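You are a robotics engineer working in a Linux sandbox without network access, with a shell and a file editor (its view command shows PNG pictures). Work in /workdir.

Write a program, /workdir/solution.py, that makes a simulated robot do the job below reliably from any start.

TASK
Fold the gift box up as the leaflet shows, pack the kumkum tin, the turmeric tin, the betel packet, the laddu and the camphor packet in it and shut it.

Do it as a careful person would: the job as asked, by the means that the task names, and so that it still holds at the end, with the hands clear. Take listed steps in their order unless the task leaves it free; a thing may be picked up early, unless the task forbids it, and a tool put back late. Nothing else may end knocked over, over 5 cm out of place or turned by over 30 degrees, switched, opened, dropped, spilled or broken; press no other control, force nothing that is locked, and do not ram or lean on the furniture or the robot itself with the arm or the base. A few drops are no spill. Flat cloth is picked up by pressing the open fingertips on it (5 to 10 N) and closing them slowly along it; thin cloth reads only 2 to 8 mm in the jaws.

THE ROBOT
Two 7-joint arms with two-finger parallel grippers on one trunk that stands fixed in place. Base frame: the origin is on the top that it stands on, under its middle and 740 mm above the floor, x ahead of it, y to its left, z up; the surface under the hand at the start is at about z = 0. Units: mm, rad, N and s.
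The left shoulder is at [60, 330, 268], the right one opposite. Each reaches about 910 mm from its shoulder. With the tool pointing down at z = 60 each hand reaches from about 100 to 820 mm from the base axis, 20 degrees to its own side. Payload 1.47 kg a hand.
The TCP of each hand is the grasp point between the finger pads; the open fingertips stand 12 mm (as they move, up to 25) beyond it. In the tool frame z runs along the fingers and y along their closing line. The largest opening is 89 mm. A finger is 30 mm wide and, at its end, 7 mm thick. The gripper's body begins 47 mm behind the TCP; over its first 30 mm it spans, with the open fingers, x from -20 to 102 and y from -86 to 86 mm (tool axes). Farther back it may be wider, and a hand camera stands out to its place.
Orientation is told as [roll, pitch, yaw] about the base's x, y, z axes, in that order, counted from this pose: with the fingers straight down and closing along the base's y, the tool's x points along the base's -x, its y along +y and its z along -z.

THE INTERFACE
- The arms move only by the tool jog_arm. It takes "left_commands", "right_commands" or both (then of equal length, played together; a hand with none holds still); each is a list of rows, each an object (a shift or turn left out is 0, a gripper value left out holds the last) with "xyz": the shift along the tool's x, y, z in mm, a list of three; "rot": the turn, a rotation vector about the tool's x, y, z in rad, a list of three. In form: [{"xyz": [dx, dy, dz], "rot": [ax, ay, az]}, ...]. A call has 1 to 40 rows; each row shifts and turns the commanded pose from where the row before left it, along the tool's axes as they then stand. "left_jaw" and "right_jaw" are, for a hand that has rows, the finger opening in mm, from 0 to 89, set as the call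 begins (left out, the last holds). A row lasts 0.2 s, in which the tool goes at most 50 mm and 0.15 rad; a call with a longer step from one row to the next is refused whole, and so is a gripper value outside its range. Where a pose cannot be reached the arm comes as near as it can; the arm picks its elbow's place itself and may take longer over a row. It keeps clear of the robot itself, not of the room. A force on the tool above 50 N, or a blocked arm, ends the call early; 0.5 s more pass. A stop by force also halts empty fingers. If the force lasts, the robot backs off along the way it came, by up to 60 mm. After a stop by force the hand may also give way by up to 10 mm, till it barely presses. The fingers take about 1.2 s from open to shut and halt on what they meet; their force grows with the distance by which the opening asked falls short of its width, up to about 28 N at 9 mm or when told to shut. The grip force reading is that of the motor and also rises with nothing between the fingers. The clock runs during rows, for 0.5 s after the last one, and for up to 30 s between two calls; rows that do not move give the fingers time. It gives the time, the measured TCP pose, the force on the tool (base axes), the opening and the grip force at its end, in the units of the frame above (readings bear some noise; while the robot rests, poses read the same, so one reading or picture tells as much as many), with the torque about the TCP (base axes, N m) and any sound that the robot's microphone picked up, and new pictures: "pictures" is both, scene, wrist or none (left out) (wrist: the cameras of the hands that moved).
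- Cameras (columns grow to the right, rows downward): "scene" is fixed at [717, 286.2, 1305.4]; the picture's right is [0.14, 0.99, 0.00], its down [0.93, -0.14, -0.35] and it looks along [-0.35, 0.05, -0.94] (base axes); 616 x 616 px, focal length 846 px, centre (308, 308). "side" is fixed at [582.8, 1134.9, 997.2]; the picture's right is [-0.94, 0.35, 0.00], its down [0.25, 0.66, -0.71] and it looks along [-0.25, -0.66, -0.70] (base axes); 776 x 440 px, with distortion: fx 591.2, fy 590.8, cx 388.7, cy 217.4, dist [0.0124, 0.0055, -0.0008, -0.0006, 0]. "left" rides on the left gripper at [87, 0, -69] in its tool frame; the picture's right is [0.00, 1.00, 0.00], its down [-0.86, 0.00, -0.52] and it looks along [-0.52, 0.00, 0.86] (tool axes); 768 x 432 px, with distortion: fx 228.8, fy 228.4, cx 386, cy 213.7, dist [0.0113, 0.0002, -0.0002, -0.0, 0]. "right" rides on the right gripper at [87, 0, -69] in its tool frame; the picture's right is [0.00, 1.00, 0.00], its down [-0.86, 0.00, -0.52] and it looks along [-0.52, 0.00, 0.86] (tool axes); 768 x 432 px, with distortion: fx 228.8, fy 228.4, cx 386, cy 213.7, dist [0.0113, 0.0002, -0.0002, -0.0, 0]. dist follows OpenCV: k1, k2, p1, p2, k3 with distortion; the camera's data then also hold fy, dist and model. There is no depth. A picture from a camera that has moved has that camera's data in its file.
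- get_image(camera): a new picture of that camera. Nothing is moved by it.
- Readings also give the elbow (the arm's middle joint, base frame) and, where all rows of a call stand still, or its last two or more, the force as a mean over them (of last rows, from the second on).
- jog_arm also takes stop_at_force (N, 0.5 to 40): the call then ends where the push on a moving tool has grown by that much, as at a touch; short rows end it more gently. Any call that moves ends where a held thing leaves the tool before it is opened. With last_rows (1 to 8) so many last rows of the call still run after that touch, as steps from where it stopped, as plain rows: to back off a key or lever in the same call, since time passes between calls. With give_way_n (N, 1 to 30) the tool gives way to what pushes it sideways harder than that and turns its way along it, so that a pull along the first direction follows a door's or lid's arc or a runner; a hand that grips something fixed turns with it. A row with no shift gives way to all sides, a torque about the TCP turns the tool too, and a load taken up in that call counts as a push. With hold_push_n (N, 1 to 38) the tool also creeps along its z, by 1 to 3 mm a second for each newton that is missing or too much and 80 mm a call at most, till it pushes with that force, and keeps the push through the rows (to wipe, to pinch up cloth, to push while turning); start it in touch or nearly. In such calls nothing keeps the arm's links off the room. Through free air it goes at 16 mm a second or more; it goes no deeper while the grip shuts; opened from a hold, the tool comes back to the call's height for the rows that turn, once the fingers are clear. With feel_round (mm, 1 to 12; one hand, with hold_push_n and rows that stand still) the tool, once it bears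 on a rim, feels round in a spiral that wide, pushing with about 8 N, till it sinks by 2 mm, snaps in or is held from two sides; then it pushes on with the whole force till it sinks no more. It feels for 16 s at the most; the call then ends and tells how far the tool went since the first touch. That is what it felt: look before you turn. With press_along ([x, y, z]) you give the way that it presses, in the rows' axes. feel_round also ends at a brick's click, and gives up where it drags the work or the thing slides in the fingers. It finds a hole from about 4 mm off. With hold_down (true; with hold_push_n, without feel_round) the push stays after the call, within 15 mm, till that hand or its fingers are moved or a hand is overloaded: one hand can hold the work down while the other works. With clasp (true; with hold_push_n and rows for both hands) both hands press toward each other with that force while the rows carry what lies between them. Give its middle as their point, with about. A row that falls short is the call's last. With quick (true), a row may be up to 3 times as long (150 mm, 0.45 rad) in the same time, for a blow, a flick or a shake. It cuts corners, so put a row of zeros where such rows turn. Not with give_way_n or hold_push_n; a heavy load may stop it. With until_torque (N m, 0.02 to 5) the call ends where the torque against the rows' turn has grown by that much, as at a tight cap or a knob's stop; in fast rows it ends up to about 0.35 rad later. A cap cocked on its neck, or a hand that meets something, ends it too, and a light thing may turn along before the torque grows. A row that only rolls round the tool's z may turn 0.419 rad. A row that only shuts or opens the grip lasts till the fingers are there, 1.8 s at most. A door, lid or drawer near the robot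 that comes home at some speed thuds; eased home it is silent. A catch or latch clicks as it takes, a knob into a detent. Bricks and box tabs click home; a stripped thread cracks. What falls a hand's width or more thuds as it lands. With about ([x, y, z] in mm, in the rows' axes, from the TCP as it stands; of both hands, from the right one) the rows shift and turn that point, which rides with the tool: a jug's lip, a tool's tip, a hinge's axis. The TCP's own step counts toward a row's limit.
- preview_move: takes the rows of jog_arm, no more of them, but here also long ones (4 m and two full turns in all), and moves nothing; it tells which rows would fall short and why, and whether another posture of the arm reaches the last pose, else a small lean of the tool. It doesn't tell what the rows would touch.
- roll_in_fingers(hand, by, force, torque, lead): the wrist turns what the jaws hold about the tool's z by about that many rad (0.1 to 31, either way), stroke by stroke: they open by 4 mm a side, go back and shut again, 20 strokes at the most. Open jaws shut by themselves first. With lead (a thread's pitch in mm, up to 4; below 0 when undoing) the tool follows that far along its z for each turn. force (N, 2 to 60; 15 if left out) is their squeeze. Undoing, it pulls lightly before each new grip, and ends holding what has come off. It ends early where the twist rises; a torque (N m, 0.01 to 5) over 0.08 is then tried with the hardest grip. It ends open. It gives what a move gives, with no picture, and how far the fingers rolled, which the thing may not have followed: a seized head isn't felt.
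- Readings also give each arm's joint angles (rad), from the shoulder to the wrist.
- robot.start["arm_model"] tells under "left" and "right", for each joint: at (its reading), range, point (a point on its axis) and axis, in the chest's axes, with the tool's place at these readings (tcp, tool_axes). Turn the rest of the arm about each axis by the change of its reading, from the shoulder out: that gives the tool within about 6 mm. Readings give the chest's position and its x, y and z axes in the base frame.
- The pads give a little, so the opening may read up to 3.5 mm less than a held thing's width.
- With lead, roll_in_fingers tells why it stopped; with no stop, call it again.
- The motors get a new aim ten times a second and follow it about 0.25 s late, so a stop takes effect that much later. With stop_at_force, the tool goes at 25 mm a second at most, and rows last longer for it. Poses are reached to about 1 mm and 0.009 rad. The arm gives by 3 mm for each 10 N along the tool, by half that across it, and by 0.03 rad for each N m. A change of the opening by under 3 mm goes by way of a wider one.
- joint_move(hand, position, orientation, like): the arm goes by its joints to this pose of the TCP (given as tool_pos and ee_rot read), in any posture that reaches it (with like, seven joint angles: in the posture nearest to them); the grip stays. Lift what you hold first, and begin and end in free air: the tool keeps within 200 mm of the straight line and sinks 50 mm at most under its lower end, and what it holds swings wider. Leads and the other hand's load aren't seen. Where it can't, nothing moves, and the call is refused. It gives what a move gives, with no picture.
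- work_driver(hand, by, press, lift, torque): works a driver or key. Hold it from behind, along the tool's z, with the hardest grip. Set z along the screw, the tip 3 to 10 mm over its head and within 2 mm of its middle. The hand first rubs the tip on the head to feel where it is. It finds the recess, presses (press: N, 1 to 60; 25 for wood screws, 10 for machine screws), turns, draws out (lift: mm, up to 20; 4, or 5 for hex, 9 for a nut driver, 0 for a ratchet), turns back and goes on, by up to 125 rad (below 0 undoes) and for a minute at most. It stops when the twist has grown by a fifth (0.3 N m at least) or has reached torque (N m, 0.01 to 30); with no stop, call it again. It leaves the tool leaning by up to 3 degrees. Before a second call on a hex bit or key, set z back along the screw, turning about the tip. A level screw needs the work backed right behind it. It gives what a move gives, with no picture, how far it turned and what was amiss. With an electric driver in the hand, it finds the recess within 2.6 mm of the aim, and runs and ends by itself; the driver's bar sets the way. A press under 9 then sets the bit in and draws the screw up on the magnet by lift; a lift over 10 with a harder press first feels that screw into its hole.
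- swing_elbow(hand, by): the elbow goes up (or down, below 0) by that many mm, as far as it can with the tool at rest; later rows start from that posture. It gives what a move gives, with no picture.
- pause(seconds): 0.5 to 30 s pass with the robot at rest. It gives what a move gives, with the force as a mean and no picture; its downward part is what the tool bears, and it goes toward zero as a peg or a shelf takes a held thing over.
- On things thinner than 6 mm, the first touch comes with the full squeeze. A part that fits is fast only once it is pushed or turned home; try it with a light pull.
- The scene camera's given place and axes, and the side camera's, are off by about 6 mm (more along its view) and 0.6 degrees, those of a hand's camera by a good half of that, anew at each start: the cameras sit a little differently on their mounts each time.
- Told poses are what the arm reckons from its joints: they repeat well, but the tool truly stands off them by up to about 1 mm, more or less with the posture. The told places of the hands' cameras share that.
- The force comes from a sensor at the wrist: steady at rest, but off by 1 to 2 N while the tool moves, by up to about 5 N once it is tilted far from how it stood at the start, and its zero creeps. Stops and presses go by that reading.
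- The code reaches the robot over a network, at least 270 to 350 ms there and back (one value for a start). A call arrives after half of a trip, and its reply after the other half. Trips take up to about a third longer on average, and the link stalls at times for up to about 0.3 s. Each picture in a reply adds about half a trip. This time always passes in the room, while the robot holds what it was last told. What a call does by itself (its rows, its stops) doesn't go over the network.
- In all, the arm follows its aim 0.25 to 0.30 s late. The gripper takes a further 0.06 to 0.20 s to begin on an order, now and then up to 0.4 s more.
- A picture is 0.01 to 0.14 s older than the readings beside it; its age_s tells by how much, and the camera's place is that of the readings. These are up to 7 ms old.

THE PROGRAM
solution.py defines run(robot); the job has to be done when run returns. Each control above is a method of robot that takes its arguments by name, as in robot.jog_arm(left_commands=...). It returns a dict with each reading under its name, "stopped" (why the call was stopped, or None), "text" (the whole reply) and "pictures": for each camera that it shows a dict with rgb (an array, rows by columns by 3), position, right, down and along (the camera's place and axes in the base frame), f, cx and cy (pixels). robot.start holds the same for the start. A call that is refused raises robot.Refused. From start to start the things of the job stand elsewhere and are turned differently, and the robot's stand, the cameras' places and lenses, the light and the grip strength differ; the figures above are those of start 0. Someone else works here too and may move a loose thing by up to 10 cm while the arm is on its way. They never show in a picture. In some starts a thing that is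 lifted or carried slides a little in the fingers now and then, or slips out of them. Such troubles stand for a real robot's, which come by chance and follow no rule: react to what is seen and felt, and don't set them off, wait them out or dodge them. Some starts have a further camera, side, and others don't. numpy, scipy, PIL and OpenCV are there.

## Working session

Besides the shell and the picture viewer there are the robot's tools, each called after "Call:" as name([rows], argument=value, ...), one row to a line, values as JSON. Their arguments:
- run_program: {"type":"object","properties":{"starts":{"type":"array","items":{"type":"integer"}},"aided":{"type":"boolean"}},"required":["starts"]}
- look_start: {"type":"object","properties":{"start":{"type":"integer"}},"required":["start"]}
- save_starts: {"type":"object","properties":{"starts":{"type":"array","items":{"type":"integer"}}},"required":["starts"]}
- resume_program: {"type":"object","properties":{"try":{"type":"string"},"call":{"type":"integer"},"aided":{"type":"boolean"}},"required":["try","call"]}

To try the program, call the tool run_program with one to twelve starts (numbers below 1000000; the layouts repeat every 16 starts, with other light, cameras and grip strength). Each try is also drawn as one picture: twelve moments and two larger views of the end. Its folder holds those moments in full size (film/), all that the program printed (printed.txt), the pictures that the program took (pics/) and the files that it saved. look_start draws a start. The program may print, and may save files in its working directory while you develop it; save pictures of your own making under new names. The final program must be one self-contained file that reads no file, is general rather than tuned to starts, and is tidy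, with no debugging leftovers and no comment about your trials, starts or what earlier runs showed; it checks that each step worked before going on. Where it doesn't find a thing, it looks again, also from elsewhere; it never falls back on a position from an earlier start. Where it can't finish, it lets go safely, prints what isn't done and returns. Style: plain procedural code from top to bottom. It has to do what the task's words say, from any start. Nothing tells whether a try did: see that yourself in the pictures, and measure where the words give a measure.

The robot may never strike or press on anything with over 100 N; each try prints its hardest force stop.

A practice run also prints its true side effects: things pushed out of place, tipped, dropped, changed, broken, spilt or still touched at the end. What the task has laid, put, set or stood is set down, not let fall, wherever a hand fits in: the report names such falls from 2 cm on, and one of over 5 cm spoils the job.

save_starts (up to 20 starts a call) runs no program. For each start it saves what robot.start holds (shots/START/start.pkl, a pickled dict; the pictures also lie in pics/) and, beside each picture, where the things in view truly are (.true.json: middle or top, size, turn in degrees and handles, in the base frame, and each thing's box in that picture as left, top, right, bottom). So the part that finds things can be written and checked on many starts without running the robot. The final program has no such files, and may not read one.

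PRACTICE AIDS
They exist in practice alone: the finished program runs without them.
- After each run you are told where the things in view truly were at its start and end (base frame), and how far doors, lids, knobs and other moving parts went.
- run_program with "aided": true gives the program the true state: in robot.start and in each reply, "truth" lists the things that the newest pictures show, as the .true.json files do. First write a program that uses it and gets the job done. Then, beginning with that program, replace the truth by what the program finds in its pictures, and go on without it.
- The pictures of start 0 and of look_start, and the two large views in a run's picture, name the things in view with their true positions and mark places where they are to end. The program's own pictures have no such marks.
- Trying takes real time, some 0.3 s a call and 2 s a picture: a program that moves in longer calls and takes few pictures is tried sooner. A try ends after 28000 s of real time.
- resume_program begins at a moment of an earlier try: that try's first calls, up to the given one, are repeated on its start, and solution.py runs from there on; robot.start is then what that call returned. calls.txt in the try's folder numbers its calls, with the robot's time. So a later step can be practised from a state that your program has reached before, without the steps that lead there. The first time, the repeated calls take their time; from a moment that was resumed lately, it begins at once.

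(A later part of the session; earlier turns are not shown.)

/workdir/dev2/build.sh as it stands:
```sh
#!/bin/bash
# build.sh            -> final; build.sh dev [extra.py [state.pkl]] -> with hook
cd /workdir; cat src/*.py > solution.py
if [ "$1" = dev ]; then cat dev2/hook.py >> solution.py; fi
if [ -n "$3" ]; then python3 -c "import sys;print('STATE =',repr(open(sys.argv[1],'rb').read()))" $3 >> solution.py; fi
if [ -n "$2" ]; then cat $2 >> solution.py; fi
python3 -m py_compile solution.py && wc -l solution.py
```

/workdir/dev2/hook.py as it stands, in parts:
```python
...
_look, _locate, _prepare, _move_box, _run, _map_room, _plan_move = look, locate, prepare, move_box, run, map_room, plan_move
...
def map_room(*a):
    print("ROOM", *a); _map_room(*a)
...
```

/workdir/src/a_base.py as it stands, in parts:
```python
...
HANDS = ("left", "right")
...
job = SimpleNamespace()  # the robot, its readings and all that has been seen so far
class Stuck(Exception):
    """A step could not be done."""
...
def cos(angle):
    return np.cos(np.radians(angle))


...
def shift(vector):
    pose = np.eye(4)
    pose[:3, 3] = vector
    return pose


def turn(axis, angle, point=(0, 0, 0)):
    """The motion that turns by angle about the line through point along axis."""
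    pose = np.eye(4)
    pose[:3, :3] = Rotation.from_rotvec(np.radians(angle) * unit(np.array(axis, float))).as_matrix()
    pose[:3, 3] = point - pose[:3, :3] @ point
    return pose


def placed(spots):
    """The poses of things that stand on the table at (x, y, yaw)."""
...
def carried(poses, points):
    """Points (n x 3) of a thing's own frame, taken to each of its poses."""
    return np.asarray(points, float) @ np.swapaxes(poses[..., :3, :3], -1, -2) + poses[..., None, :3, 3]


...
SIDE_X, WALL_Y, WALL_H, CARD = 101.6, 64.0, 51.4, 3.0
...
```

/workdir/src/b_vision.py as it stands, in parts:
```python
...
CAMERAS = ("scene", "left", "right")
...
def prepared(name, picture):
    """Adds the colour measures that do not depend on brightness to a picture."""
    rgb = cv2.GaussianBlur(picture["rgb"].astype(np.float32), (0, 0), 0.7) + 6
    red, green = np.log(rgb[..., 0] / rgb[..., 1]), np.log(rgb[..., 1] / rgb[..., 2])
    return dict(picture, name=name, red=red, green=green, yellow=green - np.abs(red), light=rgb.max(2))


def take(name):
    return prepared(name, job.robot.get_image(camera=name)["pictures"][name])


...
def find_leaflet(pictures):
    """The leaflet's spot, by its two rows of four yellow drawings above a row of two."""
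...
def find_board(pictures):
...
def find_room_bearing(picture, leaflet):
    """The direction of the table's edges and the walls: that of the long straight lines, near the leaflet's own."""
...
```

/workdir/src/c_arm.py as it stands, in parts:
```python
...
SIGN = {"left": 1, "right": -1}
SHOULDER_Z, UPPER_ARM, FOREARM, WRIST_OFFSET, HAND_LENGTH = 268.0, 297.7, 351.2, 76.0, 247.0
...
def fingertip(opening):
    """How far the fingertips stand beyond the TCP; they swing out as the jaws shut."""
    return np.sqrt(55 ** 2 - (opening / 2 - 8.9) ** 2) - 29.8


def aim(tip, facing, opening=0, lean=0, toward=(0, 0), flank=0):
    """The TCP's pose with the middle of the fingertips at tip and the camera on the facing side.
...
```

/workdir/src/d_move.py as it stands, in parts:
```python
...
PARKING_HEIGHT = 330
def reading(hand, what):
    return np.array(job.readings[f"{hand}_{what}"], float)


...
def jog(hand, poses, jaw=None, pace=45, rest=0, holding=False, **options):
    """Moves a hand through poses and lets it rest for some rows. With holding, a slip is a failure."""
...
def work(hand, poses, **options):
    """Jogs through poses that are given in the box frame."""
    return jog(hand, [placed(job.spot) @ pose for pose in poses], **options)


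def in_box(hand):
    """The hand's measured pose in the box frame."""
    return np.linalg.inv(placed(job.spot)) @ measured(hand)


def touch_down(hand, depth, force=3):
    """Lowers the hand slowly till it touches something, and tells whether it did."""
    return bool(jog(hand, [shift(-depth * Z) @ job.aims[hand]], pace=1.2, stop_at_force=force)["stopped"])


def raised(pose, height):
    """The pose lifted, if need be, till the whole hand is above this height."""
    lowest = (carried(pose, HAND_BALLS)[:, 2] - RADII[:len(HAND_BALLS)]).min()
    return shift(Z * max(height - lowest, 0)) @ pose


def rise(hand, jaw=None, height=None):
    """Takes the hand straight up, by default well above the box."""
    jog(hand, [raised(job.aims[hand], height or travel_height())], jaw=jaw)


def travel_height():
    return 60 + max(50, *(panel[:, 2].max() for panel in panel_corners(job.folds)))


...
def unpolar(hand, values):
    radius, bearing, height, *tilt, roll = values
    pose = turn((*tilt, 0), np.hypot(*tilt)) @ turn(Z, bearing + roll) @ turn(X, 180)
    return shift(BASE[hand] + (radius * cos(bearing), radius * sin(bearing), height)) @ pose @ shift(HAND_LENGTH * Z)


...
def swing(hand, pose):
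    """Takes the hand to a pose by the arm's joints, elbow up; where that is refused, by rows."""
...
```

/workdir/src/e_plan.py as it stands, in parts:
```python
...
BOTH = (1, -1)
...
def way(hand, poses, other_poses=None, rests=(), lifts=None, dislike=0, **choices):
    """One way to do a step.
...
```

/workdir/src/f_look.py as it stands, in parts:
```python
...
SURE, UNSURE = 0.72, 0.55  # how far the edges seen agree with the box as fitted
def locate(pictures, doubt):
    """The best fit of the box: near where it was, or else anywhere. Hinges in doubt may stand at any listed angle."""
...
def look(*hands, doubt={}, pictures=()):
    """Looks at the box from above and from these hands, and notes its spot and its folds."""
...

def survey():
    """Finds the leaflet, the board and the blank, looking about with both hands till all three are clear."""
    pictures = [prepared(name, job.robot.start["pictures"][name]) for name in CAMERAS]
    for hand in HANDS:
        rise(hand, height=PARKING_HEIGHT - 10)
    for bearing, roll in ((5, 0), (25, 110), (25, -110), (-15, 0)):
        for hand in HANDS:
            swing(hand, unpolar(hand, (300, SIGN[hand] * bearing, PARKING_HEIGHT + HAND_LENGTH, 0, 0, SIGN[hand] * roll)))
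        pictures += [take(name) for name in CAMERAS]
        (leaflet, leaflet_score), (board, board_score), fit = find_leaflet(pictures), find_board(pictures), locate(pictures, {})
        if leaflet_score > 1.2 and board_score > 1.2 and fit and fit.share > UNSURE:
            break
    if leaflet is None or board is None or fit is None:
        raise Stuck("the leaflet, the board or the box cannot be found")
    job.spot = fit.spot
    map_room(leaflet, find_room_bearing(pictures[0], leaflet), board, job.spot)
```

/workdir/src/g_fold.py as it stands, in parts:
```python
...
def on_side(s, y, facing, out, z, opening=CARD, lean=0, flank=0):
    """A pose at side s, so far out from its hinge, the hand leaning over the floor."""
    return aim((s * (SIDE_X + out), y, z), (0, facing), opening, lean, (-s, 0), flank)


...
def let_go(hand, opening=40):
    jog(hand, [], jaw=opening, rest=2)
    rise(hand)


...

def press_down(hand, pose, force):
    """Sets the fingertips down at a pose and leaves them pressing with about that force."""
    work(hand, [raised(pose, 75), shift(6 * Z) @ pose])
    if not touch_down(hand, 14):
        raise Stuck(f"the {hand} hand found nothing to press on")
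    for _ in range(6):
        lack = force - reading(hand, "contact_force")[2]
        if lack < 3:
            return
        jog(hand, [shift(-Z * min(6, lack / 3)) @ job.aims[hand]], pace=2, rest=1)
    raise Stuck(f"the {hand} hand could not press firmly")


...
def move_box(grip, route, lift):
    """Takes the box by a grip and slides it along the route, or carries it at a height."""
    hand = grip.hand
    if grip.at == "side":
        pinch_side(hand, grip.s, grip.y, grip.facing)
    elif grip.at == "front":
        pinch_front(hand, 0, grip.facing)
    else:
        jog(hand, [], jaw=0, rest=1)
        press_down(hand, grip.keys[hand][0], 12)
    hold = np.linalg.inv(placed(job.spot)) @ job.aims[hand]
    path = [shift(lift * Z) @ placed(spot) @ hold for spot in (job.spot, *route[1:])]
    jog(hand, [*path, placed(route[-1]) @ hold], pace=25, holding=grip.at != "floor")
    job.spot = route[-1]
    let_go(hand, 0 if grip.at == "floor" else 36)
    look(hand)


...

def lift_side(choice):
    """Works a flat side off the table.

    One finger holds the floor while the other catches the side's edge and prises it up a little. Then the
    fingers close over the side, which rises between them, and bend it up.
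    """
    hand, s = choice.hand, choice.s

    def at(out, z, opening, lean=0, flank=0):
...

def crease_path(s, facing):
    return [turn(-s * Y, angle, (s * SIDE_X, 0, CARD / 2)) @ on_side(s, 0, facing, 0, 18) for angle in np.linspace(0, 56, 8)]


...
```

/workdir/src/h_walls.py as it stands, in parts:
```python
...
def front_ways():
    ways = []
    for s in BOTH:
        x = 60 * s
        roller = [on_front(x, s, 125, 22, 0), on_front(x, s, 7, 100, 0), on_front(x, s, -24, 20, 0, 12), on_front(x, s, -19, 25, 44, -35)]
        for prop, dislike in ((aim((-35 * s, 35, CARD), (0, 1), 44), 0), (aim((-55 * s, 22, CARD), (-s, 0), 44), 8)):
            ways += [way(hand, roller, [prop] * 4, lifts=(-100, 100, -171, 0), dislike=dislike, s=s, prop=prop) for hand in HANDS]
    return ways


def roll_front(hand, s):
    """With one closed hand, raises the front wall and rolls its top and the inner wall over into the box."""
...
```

Call:
run_program(starts=[9,6,12], aided=true)

```text
start 9: the program ran to its end; ended at 439 s after 227 calls; force stops 1, the hardest at 50 N; side effects: none; picture: runs/078_start9/film.png
truly, at the start (base frame, mm): gift box middle [259.0, -12.0, 2.0], turned 70.0 degrees; kumkum tin middle [186.0, -224.0, 19.0], turned -106.0 degrees; gift box inside top [257.0, -11.0, 3.0], turned 70.0 degrees; turmeric tin middle [186.0, -307.0, 19.0], turned -102.0 degrees; betel packet middle [342.0, -236.0, 19.0], turned -94.0 degrees; laddu middle [262.0, -272.0, 24.0], turned -98.0 degrees; camphor packet middle [337.0, -323.0, 19.0], turned -90.0 degrees; gift box inner wall middle [397.0, -62.0, 2.0], turned to -0.0 degrees (shut 90.0, open 0.0); gift box wall top middle [370.0, -52.0, 2.0], turned to -0.0 degrees (shut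 90.0, open 0.0); gift box front wall middle [343.0, -43.0, 2.0], turned to -0.0 degrees (shut 90.0, open 0.0); gift box right front ear middle [387.0, 77.0, 2.0], turned to -0.0 degrees (shut 90.0, open 0.0); gift box left front ear middle [300.0, -162.0, 2.0], turned to -0.0 degrees (shut 90.0, open 0.0); gift box right side middle [302.0, 108.0, 2.0], turned to 0.0 degrees (shut 90.0, open 0.0); gift box left side middle [215.0, -131.0, 2.0], turned to 0.0 degrees (shut 90.0, open 0.0); purple felt board middle [262.0, -272.0, 5.0], turned -96.0 degrees; gift box back wall middle [174.0, 19.0, 2.0], turned to -0.0 degrees (shut 90.0, open 0.0)
truly, at the end (base frame, mm): gift box middle [244.0, 40.0, 2.0], turned 51.0 degrees; kumkum tin middle [186.0, -244.0, 19.0], turned -110.0 degrees; gift box inside top [243.0, 41.0, 3.0], turned 51.0 degrees; turmeric tin middle [179.0, -326.0, 19.0], turned -106.0 degrees; betel packet middle [339.0, -268.0, 19.0], turned -98.0 degrees; laddu middle [257.0, -297.0, 24.0], turned -102.0 degrees; camphor packet middle [328.0, -354.0, 19.0], turned -94.0 degrees; gift box inner wall middle [334.0, -32.0, 67.0], turned to 6.8 degrees (shut 90.0, open 0.0); gift box wall top middle [322.0, -23.0, 42.0], turned to 4.7 degrees (shut 90.0, open 0.0); gift box right front ear middle [341.0, 60.0, 31.0], turned to 83.9 degrees (shut 90.0, open 0.0); gift box left side middle [178.0, -42.0, 27.0], turned to 81.0 degrees (shut 90.0, open 0.0); gift box left back ear middle [141.0, 22.0, 31.0], turned to 74.2 degrees (shut 90.0, open 0.0); gift box front wall middle [307.0, -11.0, 21.0], turned to 48.1 degrees (shut 90.0, open 0.0); gift box left front ear middle [246.0, -60.0, 31.0], turned to 83.5 degrees (shut 90.0, open 0.0); gift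 box right side middle [310.0, 122.0, 27.0], turned to 82.4 degrees (shut 90.0, open 0.0); gift box back wall middle [174.0, 97.0, 2.0], turned to 0.0 degrees (shut 90.0, open 0.0)
truly, parts that move: gift box inner wall turns from 90 (shut) to 0 (open) degrees: -0 at the start, -0 to 19.6 on the way, 6.8 at the end; gift box wall top turns from 90 (shut) to 0 (open) degrees: -0 at the start, -0 to 16.4 on the way, 4.7 at the end; gift box front wall turns from 90 (shut) to 0 (open) degrees: -0 at the start, -0.1 to 89.7 on the way, 48.1 at the end; gift box right front ear turns from 90 (shut) to 0 (open) degrees: -0 at the start, -20.5 to 147.4 on the way, 83.9 at the end; gift box left front ear turns from 90 (shut) to 0 (open) degrees: -0 at the start, -22.8 to 146.7 on the way, 83.5 at the end; gift box right side turns from 90 (shut) to 0 (open) degrees: 0 at the start, 0 to 145.3 on the way, 82.4 at the end; gift box left side turns from 90 (shut) to 0 (open) degrees: 0 at the start, 0 to 144.5 on the way, 81 at the end; gift box back wall turns from 90 (shut) to 0 (open) degrees: -0 at the start, -1.8 to 0.8 on the way, 0 at the end
g 0.3 
LOOK 205 ['s', 'r'] [261.   20.9  41.6] err [-0.2  2.8 -0.4] share 0.91 hits 158 cpu 0.2 fr=23/23 s+=90/85 e++=89/84 e+-=84/84 s-=87 e-+=83/86 e--=82/82
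STATE 205 396s do(fold_front, front_ways(), tries=1)
  206 400s r travel/swing tip [-245.6 -337.9  305.9] F [-0.  -0.5 -0.5] w 40.1 g 0.1 
  207 404s l travel/swing tip [  59.1 -189.6  112.5] F [-0.2  0.3  0.3] w 30.0 g 0.1 
LOOK 209 ['s', 'l'] [261.4  20.3  41.4] err [-0.3  2.1 -0.6] share 0.93 hits 165 cpu 0.2 fr=23/23 s+=90/85 e++=89/84 e+-=84/84 s-=86/84 e-+=83/86 e--=81/82
WAY 209 room 26 {'hand': 'left', 'dislike': 8, 's': 1}
  210 406s l travel/swing tip [  59.3 -189.   112.3] F [-0.   0.1  0. ] w 30.0 g 0.1 
  211 408s r travel/rise tip [-244.7 -337.8  306.6] F [ 0.2 -0.2 -0.6] w 44.1 g 0.0 
  212 410s r travel/swing tip [ -89.  -212.2  209.8] F [ 0.2 -0.2 -0.2] w 44.1 g 0.1 
  213 412s r travel/swing tip [-55.1  22.6 113.2] F [ 0.3  0.1 -0.5] w 44.1 g 0.0 
  214 413s r fold_front/press_down tip [-54.4  22.2   8.9] F [ 0.3  0.4 -0.2] w 44.1 g 0.1 
  215 416s r press_down/touch_down tip [-54.9  21.8   3.1] F [ 0.2 -0.3 -0.2] w 44.1 g 0.0 stopped in row 7 (right hand): the force on the tool changed
  216 417s r fold_front/press_down tip [-54.9  22.2   2.7] F [-5.5 -2.2 14.8] w 45.2 g 2.9 
  217 420s r fold_front/press_down tip [-54.6  22.6   2.5] F [-8.9 -3.  25.6] w 45.6 g 6.6 
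LOOK 219 ['s', 'l'] [261.7  20.6  41.4] err [-0.5  1.3 -0.6] share 0.92 hits 118 cpu 0.2 fr=24/23 s+=90/85 e++=89/84 e+-=84/84 s-=87/84 e-+=83/74 e--=81/82
  220 423s l fold_front/roll_front tip [  59.  -191.7   74.7] F [-0.5 -0.1 -0.3] w 0.0 g 22.8 
  221 424s l fold_front/roll_front tip [  60.5 -176.2   26.1] F [ 1.  -7.4  3.1] w 0.0 g 22.2 
  222 430s l fold_front/roll_front tip [ 61.  -46.5  88.9] F [  2.7 -16.6  37. ] w 0.0 g 22.3 
  223 432s l fold_front/roll_front tip [ 60.4 -62.1  65.6] F [ 0.7 -0.1  2.4] w 1.5 g 1.1 stopped in row 9 (left hand): the force on the tool passed i
Not done: the left hand stopped short: stopped in row 9 (left hand): the force on the tool passed its limit at 50 N (the readings are from after the stop); the commanded pose is now the measured one.
  224 434s l recover/let_go tip [ 61.  -64.9  67.8] F [ 0.4 -2.6  3.2] w 29.3 g 0.0 
  225 436s l let_go/rise tip [ 60.4 -61.7 111.9] F [-0.4 -0.2 -0.3] w 30.0 g 0.1 
  226 437s r recover/let_go tip [-52.7  25.    3. ] F [0.2 1.  2.3] w 43.5 g 0.8 
  227 439s r let_go/rise tip [-52.9  24.9 112.7] F [ 0.1 -0.2 -0.7] w 43.1 g 0.0 
END 227 439s

start 6: the program ran to its end; ended at 534 s after 322 calls; force stops 0; side effects: none; picture: runs/078_start6/film.png
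truly, at the start (base frame, mm): gift box middle [587.0, 462.0, 2.0], turned -127.0 degrees; kumkum tin middle [439.0, 122.0, 19.0], turned 19.0 degrees; gift box inside top [588.0, 461.0, 3.0], turned -127.0 degrees; turmeric tin middle [507.0, 169.0, 19.0], turned 23.0 degrees; betel packet middle [360.0, 256.0, 19.0], turned 31.0 degrees; laddu middle [435.0, 211.0, 24.0], turned 27.0 degrees; camphor packet middle [434.0, 302.0, 19.0], turned 35.0 degrees; gift box right front ear middle [439.0, 415.0, 2.0], turned to -0.0 degrees (shut 90.0, open 0.0); gift box inner wall middle [470.0, 551.0, 2.0], turned to -0.0 degrees (shut 90.0, open 0.0); gift box wall top middle [492.0, 534.0, 2.0], turned to -0.0 degrees (shut 90.0, open 0.0); gift box front wall middle [515.0, 516.0, 2.0], turned to -0.0 degrees (shut 90.0, open 0.0); gift box right side middle [510.0, 361.0, 2.0], turned to 0.0 degrees (shut 90.0, open 0.0); gift box left front ear middle [592.0, 618.0, 2.0], turned to -0.0 degrees (shut 90.0, open 0.0); gift box leaflet middle [459.0, 803.0, 133.0], turned 36.0 degrees; purple felt board middle [435.0, 211.0, 5.0], turned 29.0 degrees; gift box right back ear middle [582.0, 307.0, 2.0], turned to 0.0 degrees (shut 90.0, open 0.0)
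truly, at the end (base frame, mm): gift box middle [628.0, 584.0, 2.0], turned -96.0 degrees; kumkum tin middle [439.0, 122.0, 19.0], turned 19.0 degrees; gift box inside top [630.0, 584.0, 3.0], turned -96.0 degrees; turmeric tin middle [507.0, 169.0, 19.0], turned 23.0 degrees; betel packet middle [360.0, 256.0, 19.0], turned 31.0 degrees; laddu middle [435.0, 211.0, 24.0], turned 27.0 degrees; camphor packet middle [434.0, 302.0, 19.0], turned 35.0 degrees; gift box left side middle [642.0, 710.0, 2.0], turned to 0.1 degrees (shut 90.0, open 0.0); gift box left front ear middle [552.0, 720.0, 2.0], turned to 0.3 degrees (shut 90.0, open 0.0); gift box front wall middle [539.0, 594.0, 2.0], turned to 0.0 degrees (shut 90.0, open 0.0); gift box left back ear middle [730.0, 700.0, 2.0], turned to 0.4 degrees (shut 90.0, open 0.0); gift box back wall middle [717.0, 574.0, 2.0], turned to 0.0 degrees (shut 90.0, open 0.0); gift box wall top middle [510.0, 597.0, 2.0], turned to 0.2 degrees (shut 90.0, open 0.0); gift box right side middle [617.0, 480.0, 27.0], turned to 83.0 degrees (shut 90.0, open 0.0); gift box inner wall middle [482.0, 600.0, 2.0], turned to 0.1 degrees (shut 90.0, open 0.0); gift box right front ear middle [527.0, 486.0, 26.0], turned to -7.9 degrees (shut 90.0, open 0.0)
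truly, parts that move: gift box right front ear turns from 90 (shut) to 0 (open) degrees: -0 at the start, -21.1 to -0 on the way, -7.9 at the end; gift box inner wall turns from 90 (shut) to 0 (open) degrees: -0 at the start, -0 to 0.1 on the way, 0.1 at the end; gift box wall top turns from 90 (shut) to 0 (open) degrees: -0 at the start, -0 to 0.2 on the way, 0.2 at the end; gift box front wall turns from 90 (shut) to 0 (open) degrees: -0 at the start, -0 to 0.4 on the way, 0 at the end; gift box right side turns from 90 (shut) to 0 (open) degrees: 0 at the start, 0 to 143.8 on the way, 83 at the end; gift box left front ear turns from 90 (shut) to 0 (open) degrees: -0 at the start, -0 to 0.5 on the way, 0.3 at the end; gift box right back ear turns from 90 (shut) to 0 (open) degrees: 0 at the start, -21.1 to 0.2 on the way, -7.9 at the end; gift box back wall turns from 90 (shut) to 0 (open) degrees: -0 at the start, -0.1 to 0.1 on the way, 0 at the end
 298 495s l do/lift_side tip [-125.3   -0.3   17.6] F [ 0.  -0.2 -0.5] w 61.6 g 0.0 
  299 496s l do/lift_side tip [-125.9   -0.3    3.4] F [ 1.2 -3.7  9.8] w 62.8 g 3.2 
  300 498s l do/lift_side tip [-125.6    1.9    3.4] F [-0.3  0.6  6.2] w 0.0 g 5.5 
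  301 500s l do/lift_side tip [-125.4   -1.3    6.2] F [ 0.2  0.  -0.1] w 0.0 g 22.7 stopped in row 5 (left hand): the held thing left the tool; 
  302 501s l do/lift_side tip [-124.    -0.    17.8] F [-0.2 -0.2 -0.1] w 0.0 g 22.7 
  303 503s l do/lift_side tip [-113.1    0.2   26.1] F [-0.2 -0.2 -0.2] w 88.9 g 0.0 
  304 505s l do/lift_side tip [-114.3    1.5    3.2] F [ 0.9 -2.1  9.2] w 89.3 g 1.1 
  305 507s l do/lift_side tip [-111.8    3.5    3.4] F [ 2.2 -2.2 12.4] w 72.9 g 8.0 
  306 508s l do/lift_side tip [-106.7    4.     4.7] F [ 0.6 -0.   0.8] w 73.7 g 0.8 stopped in row 3 (left hand): the held thing left the tool; 
  307 510s l do/lift_side tip [-107.3    1.5    8. ] F [1.3 1.4 3.2] w 74.5 g 1.8 
  308 512s l do/lift_side tip [-113.8   -0.6   14.1] F [ 0.2 -0.1 -0.3] w 88.9 g 0.0 
  309 514s l do/lift_side tip [-115.2    0.4    3.3] F [ 2.2 -4.2 11.6] w 89.3 g 0.6 
  310 515s l do/lift_side tip [-112.1    2.     3.3] F [ 3.8 -3.8 16.1] w 75.7 g 9.1 
  311 516s l do/lift_side tip [-108.     3.2    4.3] F [-0.5 -0.9  2.6] w 72.9 g 0.6 stopped in row 3 (left hand): the held thing left the tool; 
  312 519s l do/lift_side tip [-107.1    2.3    8.7] F [2.6 1.  4.5] w 73.7 g 2.1 
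  313 520s l do/lift_side tip [-114.5   -0.6   14.9] F [ 0.  -0.1 -0.3] w 88.9 g 0.0 
  314 522s l do/lift_side tip [-125.2   -1.6   16.9] F [-0.2 -0.1  0. ] w 61.6 g 0.1 
  315 523s l do/lift_side tip [-127.     0.2    3.2] F [ 1.5 -3.1  9.8] w 62.8 g 2.4 
  316 525s l do/lift_side tip [-126.3    2.9    3.5] F [1.6 0.7 9.8] w 10.9 g 3.6 
  317 526s l do/lift_side tip [-125.7   -2.     3.3] F [-0.3  0.3  0.1] w 0.0 g 21.9 stopped in row 4 (left hand): the held thing left the tool; 
  318 528s l do/lift_side tip [-125.6   -1.5    3.4] F [ 0.   0.  -0.2] w 0.0 g 22.6 stopped in row 2 (left hand): the held thing left the tool; 
  319 529s l do/lift_side tip [-124.3    0.2   17.8] F [ 0.  -0.1 -0.4] w 0.0 g 22.7 
  320 531s l do/lift_side tip [-113.     0.1   25.7] F [-0.3  0.3 -0.3] w 88.9 g 0.2 
Not done: a side would not come off the table.
  321 532s l recover/let_go tip [-113.     0.1   25.7] F [-0.3  0.2 -0.3] w 88.9 g 0.1 
  322 534s l let_go/rise tip [-113.4    0.1  125.2] F [-0.4  0.1  0.2] w 88.9 g 0.0 
END 322 534s

start 12: the program ran to its end; ended at 10 s after 4 calls; force stops 1, the hardest at 50 N; side effects: none; picture: runs/078_start12/film.png
truly, at the start (base frame, mm): gift box middle [246.0, 401.0, 2.0], turned -131.0 degrees; kumkum tin middle [542.0, 375.0, 19.0], turned -8.0 degrees; gift box inside top [247.0, 400.0, 3.0], turned -131.0 degrees; turmeric tin middle [624.0, 386.0, 19.0], turned -4.0 degrees; betel packet middle [533.0, 530.0, 19.0], turned 4.0 degrees; laddu middle [579.0, 456.0, 24.0], turned 0.0 degrees; camphor packet middle [619.0, 538.0, 19.0], turned 8.0 degrees; gift box leaflet middle [500.0, 8.0, 133.0], turned -132.0 degrees; gift box lid flap middle [437.0, 234.0, 2.0], turned to -0.0 degrees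 (shut 90.0, open 0.0); gift box left back ear middle [396.0, 438.0, 2.0], turned to 0.0 degrees (shut 90.0, open 0.0); gift box left side middle [329.0, 497.0, 2.0], turned to 0.0 degrees (shut 90.0, open 0.0); gift box right lid wing middle [303.0, 197.0, 2.0], turned to 0.0 degrees (shut 90.0, open 0.0); gift box left lid wing middle [455.0, 372.0, 2.0], turned to 0.0 degrees (shut 90.0, open 0.0); gift box back wall middle [313.0, 342.0, 2.0], turned to -0.0 degrees (shut 90.0, open 0.0); gift box lid middle [377.0, 286.0, 2.0], turned to -0.0 degrees (shut 90.0, open 0.0); gift box left front ear middle [262.0, 556.0, 2.0], turned to -0.0 degrees (shut 90.0, open 0.0)
truly, at the end (base frame, mm): gift box middle [246.0, 401.0, 2.0], turned -131.0 degrees; kumkum tin middle [542.0, 375.0, 19.0], turned -8.0 degrees; gift box inside top [247.0, 400.0, 3.0], turned -131.0 degrees; turmeric tin middle [624.0, 386.0, 19.0], turned -4.0 degrees; betel packet middle [533.0, 530.0, 19.0], turned 4.0 degrees; laddu middle [579.0, 456.0, 24.0], turned 0.0 degrees; camphor packet middle [619.0, 538.0, 19.0], turned 8.0 degrees; gift box back wall middle [313.0, 342.0, 2.0], turned to -0.0 degrees (shut 90.0, open 0.0); gift box lid middle [377.0, 286.0, 2.0], turned to -0.0 degrees (shut 90.0, open 0.0); gift box left back ear middle [396.0, 438.0, 2.0], turned to 0.0 degrees (shut 90.0, open 0.0); gift box left lid wing middle [455.0, 372.0, 2.0], turned to 0.0 degrees (shut 90.0, open 0.0); gift box left side middle [329.0, 497.0, 2.0], turned to 0.0 degrees (shut 90.0, open 0.0); gift box lid flap middle [437.0, 234.0, 2.0], turned to -0.0 degrees (shut 90.0, open 0.0); gift box leaflet middle [500.0, 8.0, 133.0], turned -132.0 degrees; gift box right lid wing middle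 [303.0, 197.0, 2.0], turned to 0.0 degrees (shut 90.0, open 0.0); gift box right back ear middle [229.0, 247.0, 2.0], turned to 0.0 degrees (shut 90.0, open 0.0)
truly, parts that move: gift box lid flap turns from 90 (shut) to 0 (open) degrees: -0 at the start, -0 to -0 on the way, -0 at the end; gift box left back ear turns from 90 (shut) to 0 (open) degrees: 0 at the start, 0 to 0 on the way, 0 at the end; gift box left side turns from 90 (shut) to 0 (open) degrees: 0 at the start, 0 to 0 on the way, 0 at the end; gift box right lid wing turns from 90 (shut) to 0 (open) degrees: 0 at the start, 0 to 0 on the way, 0 at the end; gift box left lid wing turns from 90 (shut) to 0 (open) degrees: 0 at the start, 0 to 0 on the way, 0 at the end; gift box back wall turns from 90 (shut) to 0 (open) degrees: -0 at the start, -0 to -0 on the way, -0 at the end; gift box lid turns from 90 (shut) to 0 (open) degrees: -0 at the start, -0 to -0 on the way, -0 at the end; gift box left front ear turns from 90 (shut) to 0 (open) degrees: -0 at the start, -0 to -0 on the way, -0 at the end
  1 1s l survey/rise tip [403.5 467.1 331.3] F [ 0.3 -0.1  0.2] w 88.7 g 0.1 
  2 3s r survey/rise tip [457.5  65.6 331.3] F [0.1 0.  0.1] w 88.7 g 0.2 
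  3 7s l survey/swing tip [358.3 356.5 317.3] F [ 0.  -0.2 -0.1] w 88.7 g 0.2 
  4 9s r survey/swing tip [ 453.1 -214.4  353.1] F [-0.1  0.2 -0.1] w 88.7 g 0.1 stopped (right hand): the force on the tool passed its limit
Not done: the right arm stopped on its way: stopped (right hand): the force on the tool passed its limit at 50 N (the readings are from after the stop); the commanded pose is now the measured one.
END 4 9s
```

```bash
cd /workdir; grep -h "LOOK\|PLAN\|WAY\|Trying\|REFUSED" runs/078_start6/printed.txt | cut -c1-150; awk '/WAY/{n++} n==3' runs/078_start6/printed.txt | head -22 | cut -c1-130;  echo; awk '/WAY/{n++} n==1' runs/078_start6/printed.txt | head -16 | cut -c1-130; grep -h "LOOK\|PLAN\|WAY\|Trying\|REFUSED" runs/078_start9/printed.txt | cut -c1-170 | tail -22
```

```text
LOOK 7 ['s', 'l', 'r', 's', 'l', 'r'] [587.7 463.6 232.7] err [-1.7 -0.4 -0.3] share 0.98 hits 547 cpu 3.6 
LOOK 15 ['l', 'l', 'l', 's'] [587.2 461.9 232.7] err [ 0.   0.2 -0.3] share 0.92 hits 323 cpu 0.3 
LOOK 17 ['s', 'l'] [587.3 461.9 232.7] err [-0.1  0.3 -0.3] share 0.94 hits 157 cpu 0.2 
WAY 17 room 39 {'hand': 'left', 'dislike': 0.0, 's': -1, 'y': 0, 'facing': 1}
Trying again, as a side would not come off the table.
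LOOK 75 ['s', 'l'] [631.2 513.2 230.3] err [-0.3  0.   0.3] share 0.94 hits 156 cpu 0.5 
LOOK 78 ['s', 'l'] [632.3 513.6 230.3] err [-1.3  0.6  0.3] share 0.94 hits 166 cpu 0.3 
WAY 78 room 40 {'hand': 'left', 'dislike': 0.0, 's': 1, 'y': 0, 'facing': 1}
LOOK 99 ['s', 'l'] [645.  526.5 229.7] err [ 1.1  0.9 -0.3] share 0.95 hits 197 cpu 0.4 s+=46/39
PLAN lift 0 room 40 cpu 2.3 ('left', 'side', 1, -1, 5, array([645. , 526.5, 229.7]), array([600. , 526.5, 259.7]))
LOOK 102 ['s', 'l'] [645.5 527.2 229.8] err [ 0.3  0.9 -0.2] share 0.88 hits 203 cpu 0.4 s+=45/39
LOOK 110 ['s', 'l'] [602.2 542.6 259.2] err [0.3 0.3 0.2] share 0.89 hits 200 cpu 0.3 s+=54/49
LOOK 113 ['s', 'l'] [602.2 542.5 259.2] err [0.4 0.3 0.2] share 0.88 hits 204 cpu 0.5 s+=54/49
WAY 113 room 29 {'hand': 'left', 'dislike': 0, 's': 1, 'facing': -1}
LOOK 122 ['s', 'l'] [601.  541.9 259.1] err [0.1 0.  0.1] share 0.89 hits 197 cpu 0.4 s+=88/84 e++=0/-8 e+-=1/-8
LOOK 126 ['s', 'l'] [601.1 542.1 259. ] err [-0.1  0.1 -0. ] share 0.92 hits 198 cpu 0.3 s+=87/84 e++=0/-8 e+-=1/-8
WAY 126 room 33 {'hand': 'left', 'dislike': 0.0, 's': -1, 'y': 0, 'facing': -1}
Trying again, as a side would not come off the table.
LOOK 183 ['s', 'l'] [629.6 581.7 263.3] err [0.3 0.7 0.3] share 0.88 hits 233 cpu 0.5 s+=87/83 e+-=1/-8
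PLAN lift 0 room 43 cpu 1.9 ('left', 'side', 1, -1, 4, array([629.6, 581.7, 263.3]), array([614.6, 536.7, 263.3]))
LOOK 186 ['s', 'l'] [629.3 581.  263.5] err [0.9 0.4 0.5] share 0.92 hits 209 cpu 0.5 s+=88/83 e++=0/-8 e+-=1/-8
LOOK 194 ['s', 'l'] [614.6 534.1 263.5] err [ 1.9 -0.2  0.5] share 0.84 hits 217 cpu 0.3 s+=90/84 e++=0/-8 e+-=1/-8
LOOK 197 ['s', 'l'] [615.2 536.  262.9] err [-0.1  0.2 -0.1] share 0.93 hits 177 cpu 0.2 s+=88
WAY 197 room 34 {'hand': 'left', 'dislike': 0.0, 's': -1, 'y': 0, 'facing': 1}
Trying again, as a side would not come off the table.
LOOK 254 ['s', 'l'] [631.5 585.2 264.1] err [ 0.9 -0.4  0.1] share 0.95 hits 217 cpu 0.5 s+=88/83 e+-=1/-8
PLAN lift 0 room 40 cpu 2.1 ('left', 'side', 1, -1, 4, array([631.5, 585.2, 264.1]), array([616.5, 540.2, 264.1]))
LOOK 257 ['s', 'l'] [631.  583.4 264.4] err [ 2.7 -0.7  0.4] share 0.87 hits 218 cpu 0.2 s+=90/83 e++=0/-8 e+-=1/-8
LOOK 265 ['s', 'l'] [615.6 537.3 264.2] err [ 2.7 -0.1  0.2] share 0.85 hits 229 cpu 0.2 s+=91/84 e++=0/-8 e+-=1/-8 s-=3
LOOK 268 ['s', 'l'] [615.9 539.5 263.8] err [ 0.5 -0.1 -0.2] share 0.92 hits 185 cpu 0.2 s+=88 s-=3/0
WAY 268 room 34 {'hand': 'left', 'dislike': 0.0, 's': -1, 'y': 0, 'facing': 1}
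WAY 113 room 29 {'hand': 'left', 'dislike': 0, 's': 1, 'facing': -1}
  114 192s l crease_side/pinch_side tip [118.9  -0.3  78.1] F [-0.1 -0.2  0. ] w 60.1 g 0.1 
  115 194s l crease_side/pinch_side tip [118.8  -0.4  13. ] F [ 0.2 -0.1 -0.2] w 60.1 g 0.1 
  116 196s l pinch_side/pinch tip [101.8  -0.4  18.3] F [ 0.1 -0.4 -0.3] w 2.7 g 24.8 
  117 204s l do/crease_side tip [86.9  0.8 11.4] F [-1.1  0.2  2.9] w 3.1 g 24.6 
  118 206s l do/crease_side tip [101.9  -0.9  17.8] F [ 0.1 -0.4 -0.4] w 2.7 g 25.0 
  119 208s l crease_side/let_go tip [102.1  -0.4  18.9] F [ 0.1 -0.3  0. ] w 40.2 g 0.1 
  120 209s l let_go/rise tip [101.9  -0.5 109.3] F [ 0.   0.  -0.6] w 40.2 g 0.0 
LOOK 122 ['s', 'l'] [601.  541.9 259.1] err [0.1 0.  0.1] share 0.89 hits 197 cpu 0.4 s+=88/84 e++=0/-8 e+-=1/-8
STATE 122 209s do(lift_side, lift_ways(flat), [crease_ways([s]) for s in fl
  123 212s l travel/rise tip [100.9   1.3 113.2] F [ 0.2  0.  -0.3] w 40.2 g 0.1 
  124 214s l travel/swing tip [-114.3    0.1  113. ] F [-0.3 -0.1 -0.6] w 40.2 g 0.0 
LOOK 126 ['s', 'l'] [601.1 542.1 259. ] err [-0.1  0.1 -0. ] share 0.92 hits 198 cpu 0.3 s+=87/84 e++=0/-8 e+-=1/-8

WAY 17 room 39 {'hand': 'left', 'dislike': 0.0, 's': -1, 'y': 0, 'facing': 1}
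  18 37s l do/lift_side tip [-113.6    0.6   87.5] F [-0.1 -0.2  0. ] w 88.9 g 0.1 
  19 38s l do/lift_side tip [-113.5    0.1    9.6] F [ 0.2 -0.1 -0.4] w 88.9 g 0.2 
  20 41s l lift_side/touch_down tip [-113.9    0.7    3.3] F [0.3 0.1 0.7] w 88.9 g 0.0 stopped in row 7 (left hand): the force on
  21 42s l do/lift_side tip [-114.6    0.6    3.1] F [ 2.2 -1.4  7.8] w 89.3 g 0.2 
  22 44s l do/lift_side tip [-113.5    0.9    3.2] F [ 1.4 -0.4 11.9] w 75.3 g 6.3 
  23 45s l do/lift_side tip [-111.3    2.6    5.5] F [-0.4  0.1  2.1] w 73.3 g 0.6 stopped in row 3 (left hand): the held thing le
  24 47s l do/lift_side tip [-107.5   -0.1    6.7] F [1.3 0.8 3. ] w 74.5 g 1.0 
  25 50s l do/lift_side tip [-112.1   -1.7   12.5] F [-0.  -0.1  0.1] w 88.9 g 0.1 
  26 51s l do/lift_side tip [-113.8   -0.7    3.2] F [ 3.3 -2.5 13. ] w 89.3 g 0.2 
  27 52s l do/lift_side tip [-111.8    0.5    3. ] F [ 5.2 -2.9 17.4] w 75.7 g 9.4 
  28 54s l do/lift_side tip [-109.1    0.8    4.8] F [-0.5 -0.8  1.3] w 73.7 g 0.6 stopped in row 3 (left hand): the held thing le
  29 56s l do/lift_side tip [-107.4    0.2    7.1] F [1.1 1.2 2.7] w 74.5 g 1.0 
  30 58s l do/lift_side tip [-114.    -0.5   14. ] F [-0.   0.2  0. ] w 88.5 g 0.1 
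  31 59s l do/lift_side tip [-124.5   -0.9   17.1] F [0. 0. 0.] w 61.6 g 0.1 
  32 60s l do/lift_side tip [-126.7   -0.3    3.5] F [ 1.1 -2.4 10.6] w 62.8 g 3.0 
LOOK 130 ['s', 'r'] [326.8  48.2  62.7] err [-2.6  1.2 -0.3] share 0.90 hits 205 cpu 0.3 s+=84/83 s-=90/84 e-+=0/-8 e--=0/-9
LOOK 133 ['s', 'r'] [327.1  49.   62.9] err [-1.7  1.2 -0.1] share 0.78 hits 228 cpu 0.3 s+=85/83 e+-=-0/-8 s-=89/84 e-+=1/-8 e--=1/-9
WAY 133 room 40 {'hand': 'right', 'dislike': 0, 's': -1, 't': -1, 'facing': -1}
LOOK 142 ['s', 'r'] [307.5  46.5  71.5] err [-1.2  2.2 -0.5] share 0.89 hits 159 cpu 0.2 s+=86/83 e+-=-0/-8 s-=89/84 e-+=1/-8 e--=84/81
LOOK 145 ['s', 'r'] [307.7  47.2  71.8] err [-0.6  2.2 -0.2] share 0.91 hits 120 cpu 0.2 s+=86/83 e++=0/-8 e+-=-0/-8 s-=89/84 e--=82/81
WAY 145 room 67 {'hand': 'right', 'dislike': 0, 's': 1, 't': -1, 'facing': 1}
LOOK 154 ['s', 'r'] [295.3  60.1  63.3] err [-1.1  2.4  0.3] share 0.84 hits 162 cpu 0.2 s+=83/85 e++=0/-8 e+-=83/82 s-=89/84 e--=83/81
LOOK 158 ['s', 'r'] [295.2  59.6  63.1] err [-1.7  2.4  0.1] share 0.91 hits 179 cpu 0.5 s+=88/85 e++=0/-8 e+-=83/82 s-=89/84 e-+=1/-8 e--=83/81
WAY 158 room 73 {'hand': 'right', 'dislike': 0, 's': 1, 't': 1, 'facing': -1}
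LOOK 167 ['s', 'r'] [305.5  62.2  68.7] err [-0.7  2.4 -0.3] share 0.96 hits 223 cpu 0.2 s+=90/85 e++=83/84 e+-=83/82 s-=88/84 e-+=1/-8 e--=83/81
LOOK 171 ['s', 'l'] [305.6  62.4  68.3] err [-0.5  2.3 -0.7] share 0.94 hits 183 cpu 0.3 s+=89/85 e++=83/84 e+-=83/82 s-=88/84 e-+=1/-8 e--=83/81
WAY 171 room 60 {'hand': 'left', 'dislike': 0, 's': -1, 't': 1, 'facing': -1}
LOOK 180 ['s', 'l'] [306.7  53.2  64.4] err [-0.3  1.3 -0.6] share 0.96 hits 239 cpu 0.3 s+=89/85 e++=88/84 e+-=82 s-=88/85 e-+=83/86 e--=83/81
PLAN lift 0 room 46 cpu 2.0 ('right', 'side', -1, -1, 5, array([306.7,  53.2,  64.4]), array([261.7,  23.2,  41.9]))
LOOK 184 ['s', 'r'] [305.5  52.3  64.3] err [-1.7  2.  -0.7] share 0.91 hits 213 cpu 0.2 s+=88/85 e++=89/84 e+-=84/82 s-=90/85 e-+=83/86 e--=83/81
LOOK 192 ['s', 'r'] [260.4  20.8  41.1] err [-2.8  2.3 -0.9] share 0.92 hits 226 cpu 0.3 s+=87 e++=89/84 e+-=84/82 s-=91/85 e-+=83/86 e--=83/81
LOOK 196 ['s', 'r'] [261.7  21.2  41.6] err [-1.6  1.7 -0.4] share 0.83 hits 137 cpu 0.2 s+=89/85 e++=89/84 e+-=84/82 s-=89/85 e-+=83/86 e--=81/81
WAY 196 room 45 {'hand': 'right', 'dislike': 0, 's': 1}
LOOK 205 ['s', 'r'] [261.   20.9  41.6] err [-0.2  2.8 -0.4] share 0.91 hits 158 cpu 0.2 fr=23/23 s+=90/85 e++=89/84 e+-=84/84 s-=87 e-+=83/86 e--=82/82
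LOOK 209 ['s', 'l'] [261.4  20.3  41.4] err [-0.3  2.1 -0.6] share 0.93 hits 165 cpu 0.2 fr=23/23 s+=90/85 e++=89/84 e+-=84/84 s-=86/84 e-+=83/86 e--=81/82
WAY 209 room 26 {'hand': 'left', 'dislike': 8, 's': 1}
LOOK 219 ['s', 'l'] [261.7  20.6  41.4] err [-0.5  1.3 -0.6] share 0.92 hits 118 cpu 0.2 fr=24/23 s+=90/85 e++=89/84 e+-=84/84 s-=87/84 e-+=83/74 e--=81/82
```

```bash
cd /workdir; python3 - <<'E'
s=open('src/g_fold.py').read()
old=s[s.index('def lift_side('):s.index('def crease_path(')]
new='''def prise_side(choice):
    """One finger pins the floor while the other catches the side's edge and prises it up a little.

    Gives how far below the card the hand had to aim for a firm press, and whether the edge was held to the end.
    """
    hand = choice.hand

    def heel(out, z, opening, lean):
        return on_side(choice.s, choice.y, choice.facing, WALL_H + 4 - 96 + out, z, opening, lean, opening / 2 + 7)

    jog(hand, [], jaw=89, rest=1)
    press_down(hand, heel(0, CARD, 89, -2.2), 15, above=25)
    level = aim_in_box(hand)[2, 3] - heel(0, 0, 89, -2.2)[2, 3]
    work(hand, [heel(0, level, 84, -2.2)], jaw=73, rest=2)
    work(hand, [heel(k / 2, level - 1, 81 - k, 4 * k) for k in range(1, 5)], rest=4)
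    held = reading(hand, "gripper_force") > 4
    work(hand, [heel(2, 10, 89, 12), heel(0, 30, 89, 0)], jaw=89, rest=1)
    return level, held


def gather_side(choice, level):
    """Shuts the fingers over a side that is off the table, so that it rises between them; tells whether it did."""
    def over_side(z, opening):
        return on_side(choice.s, choice.y, choice.facing, WALL_H / 2 - 1, z, opening)

    hand, opening = choice.hand, WALL_H + 12
    work(hand, [over_side(20, opening)], jaw=opening, rest=1)
    work(hand, [over_side(max(level, -7), opening)], pace=12)
    work(hand, [over_side(max(level, -7) + 2, 52)], jaw=0, rest=2)
    work(hand, [over_side(0.3 * WALL_H, 12)], pace=5)
    return 4 < reading(hand, "grip_width") < 30


def lift_side(choice):
    """Works a flat side off the table and bends it half up."""
    hand, s, passes = choice.hand, choice.s, 0
    for _ in range(6):
        level, held = prise_side(choice)
        passes += 1 if held else 0.5
        look(hand)
        if passes >= 2:
            if gather_side(choice, level):
                break
            let_go(hand, 89)
            look(hand)
    else:
        raise Stuck("a side would not come off the table")
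    gap = reading(hand, "grip_width")
    tips, slope = carried(in_box(hand), [Z * fingertip(gap)])[0], 0.3
    for _ in range(20):
        slope = np.arcsin(np.clip((tips[2] + gap * np.tan(slope) - CARD) / WALL_H, 0, 0.8))
    hinge, hold = (tips[0] + s * (gap / 2 - WALL_H * np.cos(slope)), 0, CARD / 2), aim_in_box(hand)
    work(hand, [turn(-s * Y, angle, hinge) @ hold for angle in range(8, 41, 8)], rest=3)
    jog(hand, [], jaw=70, rest=2)
    clear = on_side(s, choice.y, choice.facing, 20, 60, 70)
    work(hand, [clear, raised(clear, travel_height())])
    job.folds["side", s] = 42
    look(hand, doubt={("side", s): range(0, 61, 6)})
    if job.folds["side", s] < 15:
        raise Stuck("a side fell flat again")


'''
s=s.replace(old,new)
s=s.replace("def press_down(hand, pose, force):","def press_down(hand, pose, force, above=75):").replace("work(hand, [raised(pose, 75), shift(6 * Z) @ pose])\n    if not touch_down(hand, 14):","work(hand, [raised(pose, above), shift(5 * Z) @ pose])\n    if not touch_down(hand, 13):")
s=s.replace("        if lack < 3:\n            return\n        jog(hand, [shift(-Z * min(6, lack / 3)) @ job.aims[hand]], pace=2, rest=1)","        if lack < 3:\n            return\n        jog(hand, [shift(-Z * min(6, lack / 2.2)) @ job.aims[hand]], pace=3, rest=1)")
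s=s.replace("hold = np.linalg.inv(placed(job.spot)) @ job.aims[hand]","hold = aim_in_box(hand)")
open('src/g_fold.py','w').write(s)
s=open('src/d_move.py').read()
s=s.replace('''def touch_down(''','''def aim_in_box(hand):
    return np.linalg.inv(placed(job.spot)) @ job.aims[hand]


def touch_down(''')
open('src/d_move.py','w').write(s)
s=open('src/h_walls.py').read()
old=s[s.index('        for prop, dislike in'):s.index('    return ways\n\n\ndef roll_front')]
s=s.replace(old,'''        prop = aim((-35 * s, 35, CARD), (0, 1), 44)
        ways += [way(hand, roller, [prop] * 4, lifts=(-100, 100, -171, 0), s=s, prop=prop) for hand in HANDS]
''')
open('src/h_walls.py','w').write(s)
s=open('src/f_look.py').read()
old=s[s.index('def survey('):]
new='''def survey():
    """Finds the leaflet, the board and the blank, looking about with both hands till all three are clear."""
    pictures = [prepared(name, job.robot.start["pictures"][name]) for name in CAMERAS]
    for roll in (0, 110, -110, None):
        (leaflet, leaflet_score), (board, board_score), fit = find_leaflet(pictures), find_board(pictures), locate(pictures, {})
        if roll is None or (leaflet_score > 1.2 and board_score > 1.2 and fit and fit.share > SURE):
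            break
        for hand in HANDS:
            rise(hand, height=PARKING_HEIGHT)
            swing(hand, unpolar(hand, (250, -35 * SIGN[hand], PARKING_HEIGHT + HAND_LENGTH, 0, 0, roll * SIGN[hand])))
            pictures.append(take(hand))
        pictures.append(take("scene"))
    if leaflet is None or board is None or fit is None:
        raise Stuck("the leaflet, the board or the box cannot be found")
    job.spot = fit.spot
    map_room(leaflet, find_room_bearing(pictures[0], leaflet), board, job.spot)


'''
s=s.replace(old,new)
open('src/f_look.py','w').write(s)
E
cat > dev2/x1.py <<'E'
def main(robot):
    global fold_ear
    def fold_ear(c): raise SystemExit
    globals()['ear_ways'] = lambda e: sys.exit()
    _run(robot)
E
cat > dev2/x1.py <<'E'
def main(robot):
    global crease_side
    keep = crease_side
    def crease_side(c):
        if min(job.folds["side", s] for s in BOTH) > 15: raise Done
        keep(c)
    try: _run(robot)
    except Done: pass
class Done(Exception): pass
E
dev2/build.sh dev dev2/x1.py; (python3 dev2/mock.py 0 1 2 4 5  > /tmp/m1.txt 2>&1 & python3 dev2/mock.py  7 8 9 11 12 13 > /tmp/m2.txt 2>&1; wait); cat /tmp/m1.txt /tmp/m2.txt | sed 's/^\([0-9]* t[0-9]*\).*ear:[lr][0-9]* /\1 /'
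```

```text
1536 solution.py
0 t23 move(lsi n32>[378. 579. -50.]) tipf:l28 CARRY(lsi n31>[228. 204.  70.]) move(rsi n9>[228. 114. 130.]) FRONT:r36 move(rfr n10>[348. 219. 130.]) tipb:l48 LID:l29 move(rfr n7>[273. 234. 176.]) SHUT:r32
1 t12 move(rsi n2>[234. 148. -37.]) tipf:l27 move(rsi n2>[249. 148. -37.]) FRONT:r25 tipb:l57 move(rfr n3>[249. 118. -22.]) LID:r15 move(rfr n6>[294. 178.   0.]) SHUT:l41
2 t23 tipf:r50 FRONT:l24 tipb:r47 move(rsi n21>[ 327. -119.   60.]) LID:r18 move(rsi n8>[ 297. -119.    8.]) SHUT:l53
4 t26 tipf:r18 FRONT:l23 tipb:r33 move(rfr n22>[ 402. -235.   68.]) LID:r33 move(rsi n9>[ 387. -265.    8.]) SHUT:l40
5 t34 move(rsi n17>[ 257.  -69. -158.]) tipf:r47 FRONT:l29 move(rfr n3>[ 227.  -69. -158.]) tipb:r40 move(rfr n6>[ 272.    6. -158.]) LID:r25 move(rfr n2>[ 272.    6. -165.]) SHUT:r41
7 t16 tipf:l38 move(rsi n6>[ 222.  -78. -160.]) FRONT:l30 tipb:r79 move(lsi n24>[ 327. -153.   57.]) LID:r20 move(rfr n9>[ 297. -153.    5.]) SHUT:l59
8 t22 move(rsi n4>[311. 228. 128.]) tipf:l44 FRONT:l15 tipb:r53 move(rfr n4>[356. 213. 128.]) LID:l31 move(rsi n8>[ 311.  273. -180.]) SHUT:r43
9 t23 move(rsi n12>[272.  49. -28.]) tipf:l48 FRONT:r30 tipb:l29 move(rfr n8>[317. -56. -28.]) LID:l25 SHUT:l33
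11 t16 move(rsi n4>[249.  97. -53.]) tipf:r32 FRONT:r33 move(rsi n7>[174.  22. -46.]) tipb:l33 move(rsi n5>[234.  67. -38.]) LID:r-2 SHUT:l26
12 t17 move(rsi n4>[331. 252. 124.]) tipf:l37 FRONT:l32 tipb:r37 move(rfr n4>[346. 222. 132.]) LID:l33 move(rsi n7>[331. 282. 176.]) SHUT:r42
13 t14 move(rsi n5>[278. 238. 140.]) tipf:l42 move(rsi n8>[233. 133. 140.]) FRONT:r29 move(rfr n10>[338. 238. 132.]) tipb:l38 LID:l19 move(rsi n8>[278. 298. 178.]) SHUT:r34
```

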